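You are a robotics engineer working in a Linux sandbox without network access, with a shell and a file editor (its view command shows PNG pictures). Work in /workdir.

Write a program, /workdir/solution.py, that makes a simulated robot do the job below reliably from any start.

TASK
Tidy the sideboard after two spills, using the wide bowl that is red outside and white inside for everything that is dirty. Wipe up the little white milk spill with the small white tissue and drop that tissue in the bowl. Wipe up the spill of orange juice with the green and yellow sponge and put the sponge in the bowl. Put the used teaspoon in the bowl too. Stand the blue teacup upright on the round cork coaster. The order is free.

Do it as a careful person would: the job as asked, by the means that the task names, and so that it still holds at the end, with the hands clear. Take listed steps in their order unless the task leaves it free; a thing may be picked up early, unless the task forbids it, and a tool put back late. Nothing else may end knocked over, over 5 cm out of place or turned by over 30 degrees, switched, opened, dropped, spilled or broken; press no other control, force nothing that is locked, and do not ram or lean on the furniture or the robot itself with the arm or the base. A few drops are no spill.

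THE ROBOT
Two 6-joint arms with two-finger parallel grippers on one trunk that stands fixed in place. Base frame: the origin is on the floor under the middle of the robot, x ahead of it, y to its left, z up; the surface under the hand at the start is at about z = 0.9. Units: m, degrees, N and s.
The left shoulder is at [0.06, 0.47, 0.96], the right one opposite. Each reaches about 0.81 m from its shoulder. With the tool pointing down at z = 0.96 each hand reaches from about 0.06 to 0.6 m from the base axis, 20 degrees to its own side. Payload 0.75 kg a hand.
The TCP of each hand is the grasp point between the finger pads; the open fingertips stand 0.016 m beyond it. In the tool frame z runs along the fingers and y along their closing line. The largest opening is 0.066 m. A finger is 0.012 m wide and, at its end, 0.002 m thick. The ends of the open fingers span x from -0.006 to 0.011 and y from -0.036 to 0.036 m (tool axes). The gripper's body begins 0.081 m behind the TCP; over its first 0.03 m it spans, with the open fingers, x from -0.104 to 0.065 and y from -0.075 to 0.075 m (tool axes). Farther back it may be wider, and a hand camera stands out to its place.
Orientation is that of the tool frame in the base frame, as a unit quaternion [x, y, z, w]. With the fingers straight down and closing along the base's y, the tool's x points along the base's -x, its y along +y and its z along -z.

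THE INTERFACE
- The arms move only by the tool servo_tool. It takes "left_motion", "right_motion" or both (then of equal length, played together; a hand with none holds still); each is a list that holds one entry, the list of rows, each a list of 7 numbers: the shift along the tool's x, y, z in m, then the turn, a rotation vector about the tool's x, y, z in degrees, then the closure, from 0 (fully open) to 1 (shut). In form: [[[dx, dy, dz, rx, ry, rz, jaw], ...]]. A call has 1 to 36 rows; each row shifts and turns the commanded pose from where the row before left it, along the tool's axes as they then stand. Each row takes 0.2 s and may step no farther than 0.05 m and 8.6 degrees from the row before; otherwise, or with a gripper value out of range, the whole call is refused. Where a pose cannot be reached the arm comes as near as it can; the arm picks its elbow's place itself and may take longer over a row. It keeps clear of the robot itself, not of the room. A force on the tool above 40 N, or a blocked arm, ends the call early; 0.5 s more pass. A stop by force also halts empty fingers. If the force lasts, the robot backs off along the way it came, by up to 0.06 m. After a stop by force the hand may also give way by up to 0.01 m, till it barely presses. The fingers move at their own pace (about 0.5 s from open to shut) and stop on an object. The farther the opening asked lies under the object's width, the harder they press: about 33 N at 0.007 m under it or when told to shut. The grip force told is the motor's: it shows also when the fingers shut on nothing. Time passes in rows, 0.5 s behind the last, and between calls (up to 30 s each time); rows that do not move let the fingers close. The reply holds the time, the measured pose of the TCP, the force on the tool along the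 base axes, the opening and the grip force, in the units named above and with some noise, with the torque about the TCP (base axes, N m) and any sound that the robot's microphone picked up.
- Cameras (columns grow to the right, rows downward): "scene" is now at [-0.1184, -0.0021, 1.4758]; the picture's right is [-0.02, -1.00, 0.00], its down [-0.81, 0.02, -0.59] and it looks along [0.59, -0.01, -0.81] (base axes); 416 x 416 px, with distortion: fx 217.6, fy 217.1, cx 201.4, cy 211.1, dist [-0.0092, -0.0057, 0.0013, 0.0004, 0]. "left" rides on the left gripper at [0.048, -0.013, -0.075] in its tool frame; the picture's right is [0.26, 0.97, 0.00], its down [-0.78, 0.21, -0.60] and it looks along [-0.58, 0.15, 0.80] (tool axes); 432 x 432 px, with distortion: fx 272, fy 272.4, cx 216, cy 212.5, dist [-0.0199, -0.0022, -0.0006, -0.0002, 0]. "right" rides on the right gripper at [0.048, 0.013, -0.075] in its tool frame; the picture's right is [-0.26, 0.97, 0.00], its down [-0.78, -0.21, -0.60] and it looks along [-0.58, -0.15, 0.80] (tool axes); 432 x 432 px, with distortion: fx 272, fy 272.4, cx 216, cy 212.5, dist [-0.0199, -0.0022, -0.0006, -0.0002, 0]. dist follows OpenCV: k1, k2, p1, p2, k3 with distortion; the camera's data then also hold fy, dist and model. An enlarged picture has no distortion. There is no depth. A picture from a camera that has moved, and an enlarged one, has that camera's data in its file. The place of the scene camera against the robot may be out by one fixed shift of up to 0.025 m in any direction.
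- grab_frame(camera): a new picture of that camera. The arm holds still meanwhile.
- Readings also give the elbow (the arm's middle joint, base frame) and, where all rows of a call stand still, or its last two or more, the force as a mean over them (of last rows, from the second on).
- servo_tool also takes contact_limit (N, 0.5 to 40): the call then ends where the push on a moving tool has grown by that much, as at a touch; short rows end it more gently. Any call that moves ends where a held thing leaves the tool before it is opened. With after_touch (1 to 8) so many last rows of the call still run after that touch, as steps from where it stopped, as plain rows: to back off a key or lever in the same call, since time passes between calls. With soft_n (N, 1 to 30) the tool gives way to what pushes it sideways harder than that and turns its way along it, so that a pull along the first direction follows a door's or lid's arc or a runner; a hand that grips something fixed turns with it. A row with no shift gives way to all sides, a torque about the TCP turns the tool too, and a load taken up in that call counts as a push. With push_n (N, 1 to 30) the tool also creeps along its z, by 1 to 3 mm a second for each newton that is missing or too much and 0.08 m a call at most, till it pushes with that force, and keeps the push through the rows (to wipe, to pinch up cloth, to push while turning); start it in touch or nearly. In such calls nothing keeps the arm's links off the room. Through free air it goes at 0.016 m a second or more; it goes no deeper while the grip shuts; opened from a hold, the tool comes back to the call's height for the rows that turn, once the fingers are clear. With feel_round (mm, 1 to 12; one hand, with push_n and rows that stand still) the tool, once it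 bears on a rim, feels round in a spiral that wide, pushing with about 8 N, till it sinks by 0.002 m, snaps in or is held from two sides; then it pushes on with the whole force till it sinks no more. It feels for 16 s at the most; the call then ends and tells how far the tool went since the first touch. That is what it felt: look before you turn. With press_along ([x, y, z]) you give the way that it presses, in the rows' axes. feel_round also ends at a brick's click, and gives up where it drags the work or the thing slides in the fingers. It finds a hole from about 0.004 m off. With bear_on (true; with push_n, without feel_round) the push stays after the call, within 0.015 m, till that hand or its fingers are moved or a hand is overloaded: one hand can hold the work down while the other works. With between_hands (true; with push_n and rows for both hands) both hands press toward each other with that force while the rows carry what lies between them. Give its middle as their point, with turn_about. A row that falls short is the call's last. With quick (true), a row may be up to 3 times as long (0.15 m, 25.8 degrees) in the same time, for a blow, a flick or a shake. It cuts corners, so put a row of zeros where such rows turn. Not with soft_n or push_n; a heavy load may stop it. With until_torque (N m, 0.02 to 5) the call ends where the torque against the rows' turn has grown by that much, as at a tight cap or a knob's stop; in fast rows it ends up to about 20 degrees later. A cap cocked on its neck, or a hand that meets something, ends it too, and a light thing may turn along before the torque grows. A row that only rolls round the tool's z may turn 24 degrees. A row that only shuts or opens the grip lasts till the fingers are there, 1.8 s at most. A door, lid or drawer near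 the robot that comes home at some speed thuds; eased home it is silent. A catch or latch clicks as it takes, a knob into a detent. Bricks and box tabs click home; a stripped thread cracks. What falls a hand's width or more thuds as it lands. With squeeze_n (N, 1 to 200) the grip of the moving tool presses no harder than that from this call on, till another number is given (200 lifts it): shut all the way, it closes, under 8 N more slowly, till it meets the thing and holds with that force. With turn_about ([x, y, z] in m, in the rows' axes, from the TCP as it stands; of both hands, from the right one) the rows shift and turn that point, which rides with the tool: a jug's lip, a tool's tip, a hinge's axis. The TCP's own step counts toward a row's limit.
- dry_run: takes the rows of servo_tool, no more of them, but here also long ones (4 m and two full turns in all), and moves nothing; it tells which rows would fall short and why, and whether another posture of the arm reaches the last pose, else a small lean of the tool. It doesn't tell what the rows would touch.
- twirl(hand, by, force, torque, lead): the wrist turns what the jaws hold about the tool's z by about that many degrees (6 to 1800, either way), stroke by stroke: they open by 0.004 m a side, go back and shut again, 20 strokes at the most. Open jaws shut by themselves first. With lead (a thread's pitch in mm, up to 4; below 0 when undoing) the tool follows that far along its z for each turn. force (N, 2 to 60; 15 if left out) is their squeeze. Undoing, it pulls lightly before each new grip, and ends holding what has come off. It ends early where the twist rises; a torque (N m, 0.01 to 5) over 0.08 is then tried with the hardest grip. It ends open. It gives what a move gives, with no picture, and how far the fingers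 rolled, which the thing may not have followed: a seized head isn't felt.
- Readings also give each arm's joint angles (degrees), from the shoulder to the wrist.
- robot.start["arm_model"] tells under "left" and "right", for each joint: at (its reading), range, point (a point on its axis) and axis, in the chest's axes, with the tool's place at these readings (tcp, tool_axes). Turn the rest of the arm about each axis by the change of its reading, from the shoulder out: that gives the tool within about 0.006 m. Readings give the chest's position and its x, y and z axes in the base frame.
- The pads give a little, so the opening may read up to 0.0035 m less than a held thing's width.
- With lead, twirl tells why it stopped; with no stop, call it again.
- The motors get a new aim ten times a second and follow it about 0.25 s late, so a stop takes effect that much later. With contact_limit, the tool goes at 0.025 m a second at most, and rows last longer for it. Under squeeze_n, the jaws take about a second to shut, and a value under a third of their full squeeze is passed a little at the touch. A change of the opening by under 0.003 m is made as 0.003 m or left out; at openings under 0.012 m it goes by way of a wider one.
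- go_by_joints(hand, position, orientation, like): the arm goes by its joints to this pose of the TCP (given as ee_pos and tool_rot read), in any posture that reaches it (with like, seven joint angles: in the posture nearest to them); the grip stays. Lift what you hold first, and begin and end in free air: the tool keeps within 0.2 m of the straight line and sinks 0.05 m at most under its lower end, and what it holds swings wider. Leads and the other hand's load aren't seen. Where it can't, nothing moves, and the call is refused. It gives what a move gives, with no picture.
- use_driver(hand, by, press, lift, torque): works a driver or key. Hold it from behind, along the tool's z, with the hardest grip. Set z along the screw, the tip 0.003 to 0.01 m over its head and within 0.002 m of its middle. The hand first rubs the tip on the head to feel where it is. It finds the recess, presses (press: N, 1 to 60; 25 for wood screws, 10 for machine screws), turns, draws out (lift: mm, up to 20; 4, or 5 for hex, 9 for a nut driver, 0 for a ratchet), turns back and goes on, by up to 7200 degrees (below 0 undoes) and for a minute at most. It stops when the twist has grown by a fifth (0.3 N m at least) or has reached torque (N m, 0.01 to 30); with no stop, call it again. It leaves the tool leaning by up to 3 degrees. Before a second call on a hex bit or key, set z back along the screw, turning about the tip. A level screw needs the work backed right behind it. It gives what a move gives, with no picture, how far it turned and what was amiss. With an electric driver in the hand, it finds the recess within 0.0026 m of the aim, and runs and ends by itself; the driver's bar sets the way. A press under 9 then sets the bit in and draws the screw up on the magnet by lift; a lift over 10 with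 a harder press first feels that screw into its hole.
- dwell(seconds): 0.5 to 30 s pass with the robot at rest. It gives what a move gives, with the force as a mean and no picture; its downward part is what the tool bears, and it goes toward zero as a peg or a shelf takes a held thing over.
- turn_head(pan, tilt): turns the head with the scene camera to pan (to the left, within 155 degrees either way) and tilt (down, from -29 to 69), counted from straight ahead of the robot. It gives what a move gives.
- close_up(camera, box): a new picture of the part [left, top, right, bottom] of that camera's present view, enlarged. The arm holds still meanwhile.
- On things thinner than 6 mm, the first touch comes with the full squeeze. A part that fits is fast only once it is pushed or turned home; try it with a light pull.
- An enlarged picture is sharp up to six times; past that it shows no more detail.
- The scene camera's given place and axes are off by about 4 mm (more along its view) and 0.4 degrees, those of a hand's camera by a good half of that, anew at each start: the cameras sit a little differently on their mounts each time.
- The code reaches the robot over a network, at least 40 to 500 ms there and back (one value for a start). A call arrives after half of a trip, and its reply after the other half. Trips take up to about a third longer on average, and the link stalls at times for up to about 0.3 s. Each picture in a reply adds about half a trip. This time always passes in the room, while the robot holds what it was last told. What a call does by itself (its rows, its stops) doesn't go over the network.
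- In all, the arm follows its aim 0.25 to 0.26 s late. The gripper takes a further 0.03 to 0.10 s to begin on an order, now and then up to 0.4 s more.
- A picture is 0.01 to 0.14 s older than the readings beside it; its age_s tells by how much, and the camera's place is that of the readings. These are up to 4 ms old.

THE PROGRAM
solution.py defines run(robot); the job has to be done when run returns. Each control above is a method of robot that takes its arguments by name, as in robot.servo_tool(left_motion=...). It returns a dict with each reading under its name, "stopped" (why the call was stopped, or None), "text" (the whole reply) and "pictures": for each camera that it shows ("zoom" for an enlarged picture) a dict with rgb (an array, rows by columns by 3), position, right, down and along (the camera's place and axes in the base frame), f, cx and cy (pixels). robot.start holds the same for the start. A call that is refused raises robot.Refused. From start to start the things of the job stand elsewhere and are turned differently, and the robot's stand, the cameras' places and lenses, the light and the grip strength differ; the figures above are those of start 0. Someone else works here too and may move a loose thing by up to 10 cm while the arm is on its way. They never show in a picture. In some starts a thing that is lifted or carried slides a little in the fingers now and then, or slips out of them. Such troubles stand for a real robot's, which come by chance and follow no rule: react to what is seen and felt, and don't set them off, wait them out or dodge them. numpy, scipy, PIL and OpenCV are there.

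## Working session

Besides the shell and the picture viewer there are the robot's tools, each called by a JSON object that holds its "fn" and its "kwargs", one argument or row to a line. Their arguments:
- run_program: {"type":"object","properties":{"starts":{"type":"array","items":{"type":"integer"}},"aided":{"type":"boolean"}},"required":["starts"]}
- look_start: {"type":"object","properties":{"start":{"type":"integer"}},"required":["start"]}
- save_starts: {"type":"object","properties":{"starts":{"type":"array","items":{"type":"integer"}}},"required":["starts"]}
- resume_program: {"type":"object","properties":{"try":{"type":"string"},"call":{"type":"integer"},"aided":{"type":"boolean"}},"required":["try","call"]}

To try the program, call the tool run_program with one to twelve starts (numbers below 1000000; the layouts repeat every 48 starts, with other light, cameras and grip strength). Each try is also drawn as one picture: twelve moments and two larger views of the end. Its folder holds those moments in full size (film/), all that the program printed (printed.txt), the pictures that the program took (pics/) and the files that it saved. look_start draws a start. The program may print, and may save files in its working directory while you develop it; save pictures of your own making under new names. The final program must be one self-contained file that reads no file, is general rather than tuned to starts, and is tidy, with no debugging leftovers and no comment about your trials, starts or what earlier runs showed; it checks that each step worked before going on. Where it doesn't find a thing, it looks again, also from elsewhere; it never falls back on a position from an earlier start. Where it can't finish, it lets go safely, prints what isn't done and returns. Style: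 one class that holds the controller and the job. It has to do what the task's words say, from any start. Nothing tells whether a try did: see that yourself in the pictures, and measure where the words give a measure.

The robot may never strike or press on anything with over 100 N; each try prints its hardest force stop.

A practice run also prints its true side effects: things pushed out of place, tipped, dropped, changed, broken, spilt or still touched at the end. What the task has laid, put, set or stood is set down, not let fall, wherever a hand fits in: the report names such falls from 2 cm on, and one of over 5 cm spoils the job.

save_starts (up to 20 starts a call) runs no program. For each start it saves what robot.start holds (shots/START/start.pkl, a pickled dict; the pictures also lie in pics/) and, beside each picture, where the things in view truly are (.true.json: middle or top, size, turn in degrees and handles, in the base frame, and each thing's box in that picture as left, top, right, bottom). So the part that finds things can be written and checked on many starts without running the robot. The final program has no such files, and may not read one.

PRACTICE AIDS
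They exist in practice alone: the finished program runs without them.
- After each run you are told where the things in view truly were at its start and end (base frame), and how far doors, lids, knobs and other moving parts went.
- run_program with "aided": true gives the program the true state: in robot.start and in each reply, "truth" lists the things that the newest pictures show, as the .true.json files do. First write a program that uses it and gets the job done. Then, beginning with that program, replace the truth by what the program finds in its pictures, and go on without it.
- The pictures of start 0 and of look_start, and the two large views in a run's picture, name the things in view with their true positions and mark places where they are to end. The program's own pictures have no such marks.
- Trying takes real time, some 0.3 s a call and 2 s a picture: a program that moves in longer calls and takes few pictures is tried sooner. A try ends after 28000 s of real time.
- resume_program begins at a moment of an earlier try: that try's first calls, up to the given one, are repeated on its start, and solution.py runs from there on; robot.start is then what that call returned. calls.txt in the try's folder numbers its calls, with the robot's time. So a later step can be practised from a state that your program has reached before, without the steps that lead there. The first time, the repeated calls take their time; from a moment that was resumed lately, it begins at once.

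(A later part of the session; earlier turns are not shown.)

```bash
cd /workdir; cp /tmp/solution_v11.py solution.py; for d in runs/056_*; do echo "== $d"; awk '/INJECT/{p=1} p' $d/log.txt | grep "INJECT\|TRUE\|FIT\|!!\|reach_for\|move_cup\|stop:" | head -11 | cut -c1-210; done
```

```text
== runs/056_start1012
   INJECT cup 0.13 [0.245 -0.014 1.046 h-70 r9 l16]
 458.5 #308 !! travel: RuntimeError('the cup slipped out of the hand')
 531.8 #338 !! reach_for: RuntimeError('the cup was not found')
 602.8 #368 !! reach_for: RuntimeError('the cup was not found')
 673.5 #398 !! reach_for: RuntimeError('the cup was not found')
 744.1 #428 !! reach_for: RuntimeError('the cup was not found')
 814.8 #458 !! reach_for: RuntimeError('the cup was not found')
 885.3 #488 !! reach_for: RuntimeError('the cup was not found')
 956.1 #518 !! reach_for: RuntimeError('the cup was not found')
== runs/056_start1016
   INJECT cup 0.68 [0.481 0.017 1.057 h-80 r8 l40]
 409.3 #314 !! travel: RuntimeError('the cup slipped out of the hand')
   TRUE ([0.522, -0.021, 0.931], 0, -94.0) place [ 0.483 -0.015] 5
   FIT [ 0.524 -0.008  0.926] [-0.034  2.41   0.   ] 2.0 [270.] [7.557]
 475.1 #338 reach_for_fallen_cup [ 0.483 -0.015] -> {side=left grip=(left, -1, 0.873) opening=0.040 pose=[0.560 0.012 0.944 h-60 r-10 l49] heading=5.236 relay=None costs=(21.834, 10.848)} cpu7.7
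 492.3 #352 move_cup  ->  cpu8.2
 512.2 #365 reach_for cup  -> {side=left grip=(left, -1, 0.698) opening=0.040 pose=[0.625 0.127 0.956 h-10 r-8 l40] heading=6.109 relay=None costs=(12.710, 6.999)}
 533.4 #383 move_cup  -> 
== runs/056_start1019
== runs/056_start1023
   INJECT cup 0.58 [0.430 0.071 1.110 h-47 r8 l28]
 434.1 #326 !! travel: RuntimeError('the cup slipped out of the hand')
   TRUE ([0.522, 0.093, 0.929], 58, -81.0) place [0.516 0.096] 5
   FIT [0.522 0.103 0.932] [16.836 58.407  0.   ] 61.0 [350.] [21.778]
 470.7 #343 !! reach_for_fallen_cup: RuntimeError('the cup is out of reach')
   TRUE ([0.522, 0.093, 0.929], 58, -81.0) place [0.516 0.096] 5
   FIT [0.519 0.103 0.932] [14.225 68.688  0.   ] 70.0 [210.] [20.796]
 516.8 #360 !! reach_for_fallen_cup: RuntimeError('the cup is out of reach')
   TRUE ([0.522, 0.093, 0.929], 58, -81.0) place [0.516 0.096] 5
   FIT [0.521 0.102 0.931] [12.165 62.035  0.   ] 63.0 [0.] [21.214]
 563.1 #377 !! reach_for_fallen_cup: RuntimeError('the cup is out of reach')
== runs/056_start1028
   INJECT cup 0.84 [0.515 0.168 1.072 h-40 r7 l19]
 509.3 #312 !! travel: RuntimeError('the cup slipped out of the hand')
   TRUE ([0.616, 0.344, 0.931], 180, -172.0) place [0.576 0.316] 3
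   FIT [0.625 0.339 0.929] [ 121.796 -129.716    0.   ] 178.0 [80.] [14.384]
 531.6 #322 !! reach_for_fallen_cup: RuntimeError('the cup is out of reach')
   TRUE ([0.616, 0.344, 0.931], 180, -172.0) place [0.576 0.316] 3
   FIT [0.626 0.339 0.928] [ 123.329 -128.901   -0.   ] 178.0 [80.] [14.348]
 557.7 #332 !! reach_for_fallen_cup: RuntimeError('the cup is out of reach')
   TRUE ([0.616, 0.344, 0.931], 180, -172.0) place [0.576 0.316] 3
   FIT [0.625 0.339 0.929] [ 118.963 -133.404   -0.   ] 179.0 [70.] [14.386]
 583.8 #342 !! reach_for_fallen_cup: RuntimeError('the cup is out of reach')
== runs/056_start1031
   INJECT cup 0.53 [0.443 -0.063 1.038 h-46 r9 l47]
 482.7 #324 !! travel: RuntimeError('the cup slipped out of the hand')
   TRUE ([0.461, 0.001, 0.931], 0, 63.0) place [0.449 0.028] 5
   FIT [ 0.462 -0.013  0.932] [-1.51  -2.704  0.   ] 3.0 [70.] [3.117]
 553.0 #349 reach_for_fallen_cup [0.449 0.028] -> {side=left grip=(left, -1, 0.698) opening=0.040 pose=[0.499 0.001 0.952 h-70 r-6 l42] heading=5.061 relay=None costs=(9.092, 6.988)} cpu7.5
 574.6 #365 move_cup  ->  cpu8.0
== runs/056_start1036
   INJECT cup 0.22 [0.250 -0.103 1.076 h-94 r8 l47]
 424.6 #325 !! travel: RuntimeError('the cup slipped out of the hand')
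   TRUE ([0.319, -0.138, 0.931], 47, -87.0) place [ 0.31  -0.129] 5
   FIT [ 0.314 -0.13   0.936] [27.198 49.183  0.   ] 56.0 [310.] [13.237]
 480.5 #346 reach_for_fallen_cup [ 0.31  -0.129] -> {side=right grip=(right, 1, 0.873) opening=0.040 pose=[0.308 -0.172 0.947 h-36 r4 l-6] heading=5.760 relay=None costs=(9.302, 51.977)} cpu8.8
 511.3 #373 move_cup  ->  cpu10.2
== runs/056_start1040
   INJECT cup 0.32 [0.303 -0.011 1.121 h-115 r8 l39]
 579.0 #342 !! travel: RuntimeError('the cup slipped out of the hand')
   TRUE ([0.324, -0.028, 0.931], 36, 127.0) place [ 0.271 -0.002] 5
   FIT [ 0.323 -0.039  0.941] [-22.669 -28.82    0.   ] 37.0 [130.] [2.264]
 650.3 #366 reach_for_fallen_cup [ 0.271 -0.002] -> {side=left grip=(left, 1, 0.698) opening=0.040 pose=[0.310 -0.069 0.971 h-2 r-15 l69] heading=0.000 relay=None costs=(12.036, 15.880)} cpu7.4
 684.3 #386 move_cup  ->  cpu7.9
== runs/056_start1044
   INJECT cup 0.33 [0.439 -0.310 1.005 h56 r-5 l39]
 382.9 #282 !! travel: RuntimeError('the cup slipped out of the hand')
   TRUE ([0.51, -0.366, 0.929], 58, -78.0) place [ 0.506 -0.353] 3
   FIT [ 0.508 -0.357  0.927] [ 7.708 68.608  0.   ] 69.0 [180.] [13.885]
 404.3 #294 !! reach_for_fallen_cup: RuntimeError('the cup is out of reach')
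   TRUE ([0.51, -0.366, 0.929], 58, -78.0) place [ 0.506 -0.353] 3
   FIT [ 0.511 -0.355  0.928] [ 6.525 60.779  0.   ] 61.0 [350.] [13.958]
 440.9 #310 reach_for_fallen_cup [ 0.506 -0.353] -> {side=right grip=(right, -1, 0.873) opening=0.040 pose=[0.523 -0.321 0.953 h14 r18 l-6] heading=0.349 relay=None costs=(20.624, 11.569)} cpu5.6
 470.4 #332 move_cup  ->  cpu6.2
== runs/056_start1049
   INJECT cup 0.92 [0.547 0.126 1.070 h-80 r8 l50]
 487.7 #328 !! travel: RuntimeError('the cup slipped out of the hand')
   TRUE ([0.524, 0.198, 0.929], 58, 73.0) place [0.508 0.165] 5
   FIT [0.519 0.187 0.935] [-37.231 -45.093   0.   ] 58.0 [90.] [8.767]
 560.1 #353 reach_for_fallen_cup [0.508 0.165] -> {side=left grip=(left, 1, 0.698) opening=0.040 pose=[0.536 0.217 0.962 h116 r-21 l-12] heading=1.920 relay=None costs=(10.309, 7.803)} cpu8.2
 624.1 #406 move_cup  ->  cpu11.9
 647.1 #419 reach_for cup  -> {side=left grip=(left, 1, 0.698) opening=0.040 pose=[0.579 0.075 0.956 h-60 r8 l40] heading=5.236 relay=None costs=(10.644, 7.190)}
 675.2 #442 move_cup  -> 
 698.0 #455 reach_for cup  -> {side=left grip=(left, 1, 0.698) opening=0.040 pose=[0.582 0.100 0.956 h-60 r8 l40] heading=5.236 relay=None costs=(7.589, 7.191)}
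 735.9 #488 move_cup  -> 
```

```bash
cd /workdir; grep -c INJECT runs/056_start1019/log.txt; awk '/clear_juice/{p=1} p' runs/056_start1019/log.txt | cut -c1-200 | head -60; grep "!!" runs/056_*/log.txt | grep -v cup | cut -c1-160
```

```text
0
 344.8 #268 clear_juice  ->  cpu6.9
 348.9 #269 travel left [0.170 0.660 1.160 h60 r0 l0] ->  @[0.171 0.662 1.154 h60 r-1 l-3] g0.0000 F[ 0.  1. -5.]
 348.9 #272 survey  -> bowl[0.364 0.096] coaster[0.569 0.218] cup[ 0.276 -0.141] sponge[0.417 0.097 2.924] H[-91.] 
 348.9 #272 overview  ->  
 357.8 #273 travel left [0.303 -0.103 1.060 h-60 r-8 l40] ->  @[0.307 -0.101 1.061 h-60 r-8 l40] g0.0661 F[-8. 20. -7.]
 357.8 #276 survey  -> bowl[0.364 0.096] cup[ 0.276 -0.141] H[-91.] 
 359.8 #278 compare left -> scene [ 0.4  0.2 -0.1 -4.7 -6.3 -0.1] arm [-0.8 -0.4  0.2  1.1  0.1  0.1] n35
 361.8 #279 travel left [0.311 -0.121 1.000 h-60 r-8 l40] (cup) ->  @[0.315 -0.122 1.006 h-60 r-8 l40] g0.0399 F[ 2. -3.  6.]
 362.9 #281 in_place  -> True cup
 362.9 #281 reach_for cup  -> {side=left grip=(left, -1, 0.698) opening=0.040 pose=[0.311 -0.121 0.950 h-60 r-8 l40] heading=5.236 relay=None costs=(7.088, 6.965)}
 365.3 #283 line left [0.311 -0.121 0.962 h-60 r-8 l40] 0.010 ->  @[0.311 -0.118 0.968 h-60 r-8 l40] g0.0399 F[ 1. -3.  6.]
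 368.5 #287 descend left [0.311 -0.121 0.950 h-60 r-8 l40] ->  @[0.311 -0.121 0.949 h-60 r-8 l40] g0.0399 F[ 1. -4.  7.]
 373.9 #290 lift left 0.050 ->  @[0.309 -0.121 0.975 h-60 r-8 l37] g0.0057 F[ -2.   4. -10.]
 373.9 #290 take left cup 25 arr(2, 4) ->  @[0.309 -0.121 0.975 h-60 r-8 l37] g0.0057 F[ -2.   4. -10.]
   stop: stopped in row 8 (left hand): the held thing left the tool; the commanded pose is now the measured one | ['stopped in row 8 (left hand): the held thing left the tool; the commanded pose is no
   text: ['heard: thud']
 376.6 #291 !! travel: RuntimeError('the cup slipped out of the hand')
 376.6 #291 recover  -> 
 383.4 #292 travel left [0.170 0.660 1.160 h60 r0 l0] ->  @[0.170 0.661 1.153 h60 r-1 l-1] g0.0000 F[ -4.  -8. -11.]
 383.4 #295 survey  -> bowl[0.364 0.096] coaster[0.569 0.218] sponge[0.417 0.098 2.935] H[-91.] 
 383.4 #295 overview  -> tissue[ 0.32  -0.103] 
 392.5 #296 travel left [0.269 0.064 1.098 h-105 r5 l7] ->  @[0.269 0.067 1.099 h-105 r5 l8] g0.0657 F[ -7.  15. -10.]
 398.2 #299 travel left [0.158 0.024 1.098 h-35 r-5 l7] ->  @[0.158 0.023 1.098 h-36 r-5 l7] g0.0657 F[ 2. -9.  8.]
 404.6 #302 travel left [0.170 0.660 1.160 h60 r0 l0] ->  @[0.170 0.659 1.152 h60 r-1 l-1] g0.0657 F[ -4.  -7. -11.]
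 409.2 #303 travel right [0.162 -0.111 1.113 h30 r0 l0] ->  @[0.158 -0.116 1.111 h30 r-1 l0] g0.0657 F[ -3. -14. -11.]
 413.7 #306 travel right [0.268 -0.160 1.113 h100 r-0 l0] ->  @[0.266 -0.159 1.112 h100 r0 l-1] g0.0657 F[-6. -6. -4.]
   TRUE ([0.276, -0.087, 0.931], 36, -83.0) place [ 0.251 -0.06 ] 5
   FIT [ 0.267 -0.075  0.934] [39.506 -3.164  0.   ] 40.0 [110.] [9.617]
 425.5 #309 travel right [0.311 -0.122 1.007 h94 r3 l40] ->  @[0.309 -0.121 1.011 h94 r3 l39] g0.0498 F[1. 1. 6.]
 429.3 #312 line right [0.306 -0.088 0.951 h94 r3 l40] 0.006 ->  @[0.303 -0.092 0.945 h94 r4 l39] g0.0498 F[-9. -9.  1.]
 430.1 #313 reach_for_fallen_cup [ 0.251 -0.06 ] -> {side=right grip=(right, 1, 0.000) opening=0.040 pose=[0.306 -0.088 0.951 h94 r3 l40] heading=1.571 relay=[ 0.464 -0.08   0.9  ] costs=(2.455, 1.294
 435.9 #316 lift right 0.050 ->  @[0.308 -0.083 0.987 h95 r4 l38] g0.0038 F[ -1.   1. -12.]
 435.9 #316 take right cup 25 arr(2, 4) ->  @[0.308 -0.083 0.987 h95 r4 l38] g0.0038 F[ -1.   1. -12.]
 444.6 #317 travel right [0.444 -0.115 0.990 h-30 r8 l-0] (coaster) ->  @[0.442 -0.114 0.986 h-29 r7 l0] g0.0038 F[-19. -16.  -9.]
 444.6 #320 survey  -> bowl[0.364 0.096] coaster[0.569 0.218] sponge[0.417 0.098 2.925] H[110.] 
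 447.1 #322 line right [0.444 -0.115 0.972 h-30 r8 l-0] 0.010 ->  @[0.446 -0.114 0.970 h-30 r8 l0] g0.0038 F[6. 6. 5.]
 454.4 #331 descend right [0.444 -0.115 0.950 h-30 r8 l-0] ->  @[0.444 -0.114 0.946 h-30 r8 l-0] g0.0038 F[-15. -12.  -2.]
 459.0 #333 lift right 0.090 ->  @[0.430 -0.127 1.018 h-30 r5 l-2] g0.0395 F[-2. -1. -8.]
 459.0 #333 let_go right 0.040 ->  @[0.430 -0.127 1.018 h-30 r5 l-2] g0.0395 F[-2. -1. -8.]
 459.0 #333 move_cup  ->  cpu12.7
 465.8 #334 travel right [0.170 -0.660 1.160 h-60 r0 l0] ->  @[0.170 -0.658 1.157 h-60 r1 l-0] g0.0395 F[ -4.   7. -11.]
 465.8 #337 survey  -> bowl[0.364 0.096] coaster[0.569 0.218] cup[ 0.458 -0.08 ] sponge[0.417 0.098 2.925] H[ -9. 171.] 
 465.8 #337 overview  ->  
 474.7 #338 travel left [0.406 -0.072 1.060 h-50 r8 l50] ->  @[0.406 -0.072 1.062 h-50 r8 l50] g0.0657 F[-11.  18.  -6.]
 474.7 #341 survey  -> bowl[0.363 0.096] sponge[0.417 0.097 2.928] H[ -9. 171.] 
 476.6 #343 compare left -> scene [ 0.4  0.2 -0.1 -4.7 -6.3 -0.1] arm [-0.8 -0.4  0.2  1.1  0.1  0.1] n35
 480.0 #344 travel left [0.427 -0.106 1.000 h-50 r8 l50] (cup) ->  @[0.425 -0.107 1.002 h-50 r8 l50] g0.0399 F[-12.  21.  -4.]
 481.1 #346 in_place  -> True cup
 481.1 #346 reach_for cup  -> {side=left grip=(left, 1, 0.873) opening=0.040 pose=[0.427 -0.106 0.950 h-50 r8 l50] heading=5.411 relay=None costs=(19.609, 11.327)}
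 483.7 #348 line left [0.427 -0.106 0.962 h-50 r8 l50] 0.010 ->  @[0.428 -0.106 0.971 h-50 r8 l50] g0.0399 F[ 1. -4.  7.]
 487.8 #353 descend left [0.427 -0.106 0.950 h-50 r8 l50] ->  @[0.428 -0.106 0.948 h-50 r8 l50] g0.0399 F[-6. 13.  4.]
 493.4 #356 lift left 0.050 ->  @[0.428 -0.105 0.977 h-50 r9 l47] g0.0065 F[-1.  3. -8.]
 493.4 #356 take left cup 25 arr(3, 4) ->  @[0.428 -0.105 0.977 h-50 r9 l47] g0.0065 F[-1.  3. -8.]
 499.9 #357 travel left [0.534 0.198 0.996 h-60 r8 l50] (coaster) ->  @[0.533 0.197 0.998 h-60 r8 l51] g0.0030 F[ 1. -0.  4.]
 499.9 #360 survey  -> bowl[0.363 0.096] coaster[0.569 0.218] sponge[0.417 0.097 2.932] H[ -9. 171.] 
 501.8 #361 line left [0.534 0.198 0.978 h-60 r8 l50] 0.010 ->  @[0.533 0.195 0.979 h-61 r7 l51] g0.0030 F[ 2. -2.  5.]
 508.2 #369 descend left [0.534 0.198 0.956 h-60 r8 l50] ->  @[0.533 0.197 0.955 h-60 r9 l50] g0.0030 F[-4. -2.  1.]
 511.9 #371 lift left 0.090 ->  @[0.535 0.199 1.032 h-60 r7 l48] g0.0403 F[ 0. -1. -8.]
 511.9 #371 let_go left 0.040 ->  @[0.535 0.199 1.032 h-60 r7 l48] g0.0403 F[ 0. -1. -8.]
 511.9 #371 move_cup  -> 
```

```bash
cd /workdir; ./build.sh final; cmp solution.py /tmp/solution_v11.py && echo same; awk 'length>120{print FILENAME": "FNR}' solution.py; grep -n -i "open(\|pickle\|truth\|say(\|debug\|trial\|start [0-9]" solution.py; grep -c "^class " solution.py; sed -n '/the cup$/,/the job$/p' src/f_job.py; python - <<'EOF'
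import re,ast
s=open('/workdir/solution.py').read(); t=ast.parse(s)
names=[n.name for c in t.body if isinstance(c,ast.ClassDef) for n in c.body if isinstance(n,ast.FunctionDef)]
print('unused methods',[n for n in names if len(re.findall(r'\b%s\b'%n,s))<2])
consts=set(re.findall(r'\b[A-Z][A-Z_]{2,}\b',s)); print('unused consts',[c for c in consts if len(re.findall(r'\b%s\b'%c,s))<2 and 'cv2.'+c not in s])
EOF
```

```text
1633 clean.py
same
1
    # ------------------------------------------------------------------ the cup

    def rim_poses(self, grip, place, ignore, tilt=UPRIGHT):
        """Poses that pinch the rim of a cup at this place, all round it, and the strain of each.

        A grip is the arm, the side of the tool that the cup is on (1 is left), and the lean.
        """
        side, hand, lean = grip
        points = 0.05 * UP - hand * 0.04 * self.toward(COMPASS + np.pi / 2)
        poses = np.c_[points, COMPASS, np.tile([hand * 8 * DEG, lean], (len(COMPASS), 1))]
        poses = self.pose_of(place + tilt.apply(points), tilt * self.frame(poses))
        cost = self.grasp_strain(side, poses, 0.04, ignore)
        if tilt is not UPRIGHT:
            cost += self.strain(side, self.slid(poses, -0.055 * UP), 0.05, None, ignore)
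        return poses, cost + 10 * lean ** 2 + np.abs(self.wrap(poses[:, 3] - self.bearing(side, place)))

    def cup_balls(self, place, turn):
        """Balls that cover the body and the handle of a cup with its foot at this place."""
        centres = [0.035 * UP] + [0.045 * UP + 0.057 * self.toward(handle) for handle in self.handles]
        return np.c_[place + turn.apply(centres), [0.04] + [0.013] * len(self.handles)]

    def cup_crowding(self, place, turn):
        """The strain of the cup's handle coming near something at this place, turned by so much."""
        balls = self.cup_balls(place, Rotation.from_rotvec(turn * UP))
        gaps = np.array(list(self.gaps(balls[:, :3], balls[:, 3], ("cup", "handle", "coaster"))))
        return (np.maximum(0.015 - gaps[:, 1:], 0) / 0.003).max(initial=0) ** 2

    def cup_pose(self):
        """Where the cup's foot is, and how the cup is tilted."""
        spot = self.things["cup"]
        return self.lie or (np.r_[spot[:2], TABLE + 0.006 * self.on_coaster(spot)], UPRIGHT)

    def cup_grasps(self):
        """The grasps that bring the cup to the coaster, or to a free spot for the other arm."""
        grips = list(product(SHOULDER, (1, -1), np.arange(0, 51, 10) * DEG))
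        coaster, away = np.r_[self.things["coaster"][:2], TABLE + 0.006], ("cup", "handle", "coaster")
        place, tilt = self.cup_pose()
        picks = {grip: self.rim_poses(grip, place, ("cup", "coaster"), tilt) for grip in grips}
        puts = {grip: self.rim_poses(grip, coaster, away)[1] for grip in grips}
        crowding = circulant([self.cup_crowding(coaster, turn) for turn in COMPASS])

        def way(grip, onward, relay=None, rest=()):
            poses, costs = picks[grip]
            best = (costs + onward).argmin()
            return SimpleNamespace(side=grip[0], grip=grip, opening=0.04, pose=poses[best], heading=COMPASS[best],
                                   relay=relay, costs=[costs[best], onward[best], *rest])

        ways = [way(grip, (crowding + puts[grip][:, None]).min(0)) for grip in grips]
        firsts = [grip for grip in grips if picks[grip][1].min() < TOO_TIGHT]
        seconds = [grip for grip in grips if puts[grip].min() < TOO_TIGHT]
        if seconds and min(sum(direct.costs) for direct in ways) > self.relay_price:
            for x, y in product(np.arange(self.front + 0.09, self.back - 0.09, 0.04), np.arange(-0.2, 0.21, 0.04)):
                spot = np.array([x, y, TABLE])
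                if min(gap.min() for gap in self.gaps(spot + [[0, 0, 0.01], [0, 0, 0.055]], 0.045, away[:2])) > 0.02:
                    there = {grip: self.rim_poses(grip, spot, away)[1].min() for grip in set(firsts + seconds)}
                    rest = min(([there[grip], puts[grip].min(), self.relay_price] for grip in seconds), key=sum)
                    ways += [way(grip, np.full(len(COMPASS), there[grip]), spot, rest) for grip in firsts]
        return ways

    def onward_strain(self, place, turn):
        """The strain of bringing the cup on to the coaster once it stands at this place, turned by so much."""
        later = copy(self)
        later.things, later.handles = dict(self.things, cup=place), [handle + turn for handle in self.handles]
        later.relay_price = np.inf
        return min(sum(way.costs) for way in later.cup_grasps())

    def cup_put(self, grasp, place):
        """The best pose to set the cup down; at a stop on its way, so that the other arm gets past its handle."""
        poses, cost = self.rim_poses(grasp.grip, place, ("coaster",))
        turns = COMPASS - grasp.heading
        cost += [self.cup_crowding(place, turn) for turn in turns]
        if cost.min() > 1.5 * TOO_TIGHT:
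            raise RuntimeError("the coaster is out of reach")
        if grasp.relay is None:
            return poses[cost.argmin()]
        self.relay_price *= 2
        return poses[min(cost.argsort()[:14], key=lambda k: cost[k] + self.onward_strain(place, turns[k]))]

    def reach_for_fallen_cup(self, place):
        """Looks from several sides how the cup lies, and slides the jaws over its rim."""
        self.things["cup"], self.handles, views = np.r_[place, 0], [], [self.scene]
        for side, swing in product(SHOULDER, (-35, 35)):
            if self.look_at(side, place, self.bearing(side, place) + swing * DEG, 0.3):
                views.append(self.hand_view(side))
        self.fit_cup(views, place)
        grasp = self.easiest("cup", self.cup_grasps())
        side, before = grasp.side, self.slid(grasp.pose, -0.055 * UP)
        self.use(side, 0.05)
        self.travel(side, self.shifted(before, SAG * UP))
        self.settle(side, before)
        self.line(side, grasp.pose, 0.006)
        self.settle(side, grasp.pose)
        return grasp

    def take_cup(self):
        """Takes the cup by its rim; one that has slipped or doesn't show upright any more may lie anyhow."""
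        self.lie = None
        blue = self.places(self.chart(self.scene, self.scene.masks["blue"], TABLE + 0.05) > 0.5)
        blue = blue[(blue[:, 0] > self.front) & (blue[:, 0] < self.back)]
        if "cup" in self.fallen | (self.handled - self.seen) and len(blue) * CELL ** 2 > 3e-4:
            grasp = self.reach_for_fallen_cup(np.median(blue, 0))
        else:
            grasp = self.reach_for("cup", self.cup_grasps)
            self.descend(grasp.side, grasp.pose)
        self.take(grasp.side, "cup", 25, self.cup_balls(*self.cup_pose()))
        self.lie = None
        return grasp

    def move_cup(self):
        """Stands the cup on the coaster, or on the way to it."""
        self.locate("coaster")
        grasp = self.take_cup()
        side = grasp.side
        for _ in range(4):
            place = np.r_[self.things["coaster"][:2], TABLE + 0.006] if grasp.relay is None else grasp.relay
            pose = self.cup_put(grasp, place)
            self.travel(side, self.shifted(pose, 0.04 * UP), ("coaster",))
            self.survey()
            if grasp.relay is not None or self.on_coaster(place, 0.008):
                break
            self.step_aside(side, self.things["coaster"][:2])
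            self.survey()
        self.descend(side, pose, feel=0.02)
        self.things["cup"], self.handles = place * [1, 1, 0], []
        self.let_go(side, 0.04)

    # ------------------------------------------------------------------ the job
unused methods ['__init__']
unused consts ['TCP']
```

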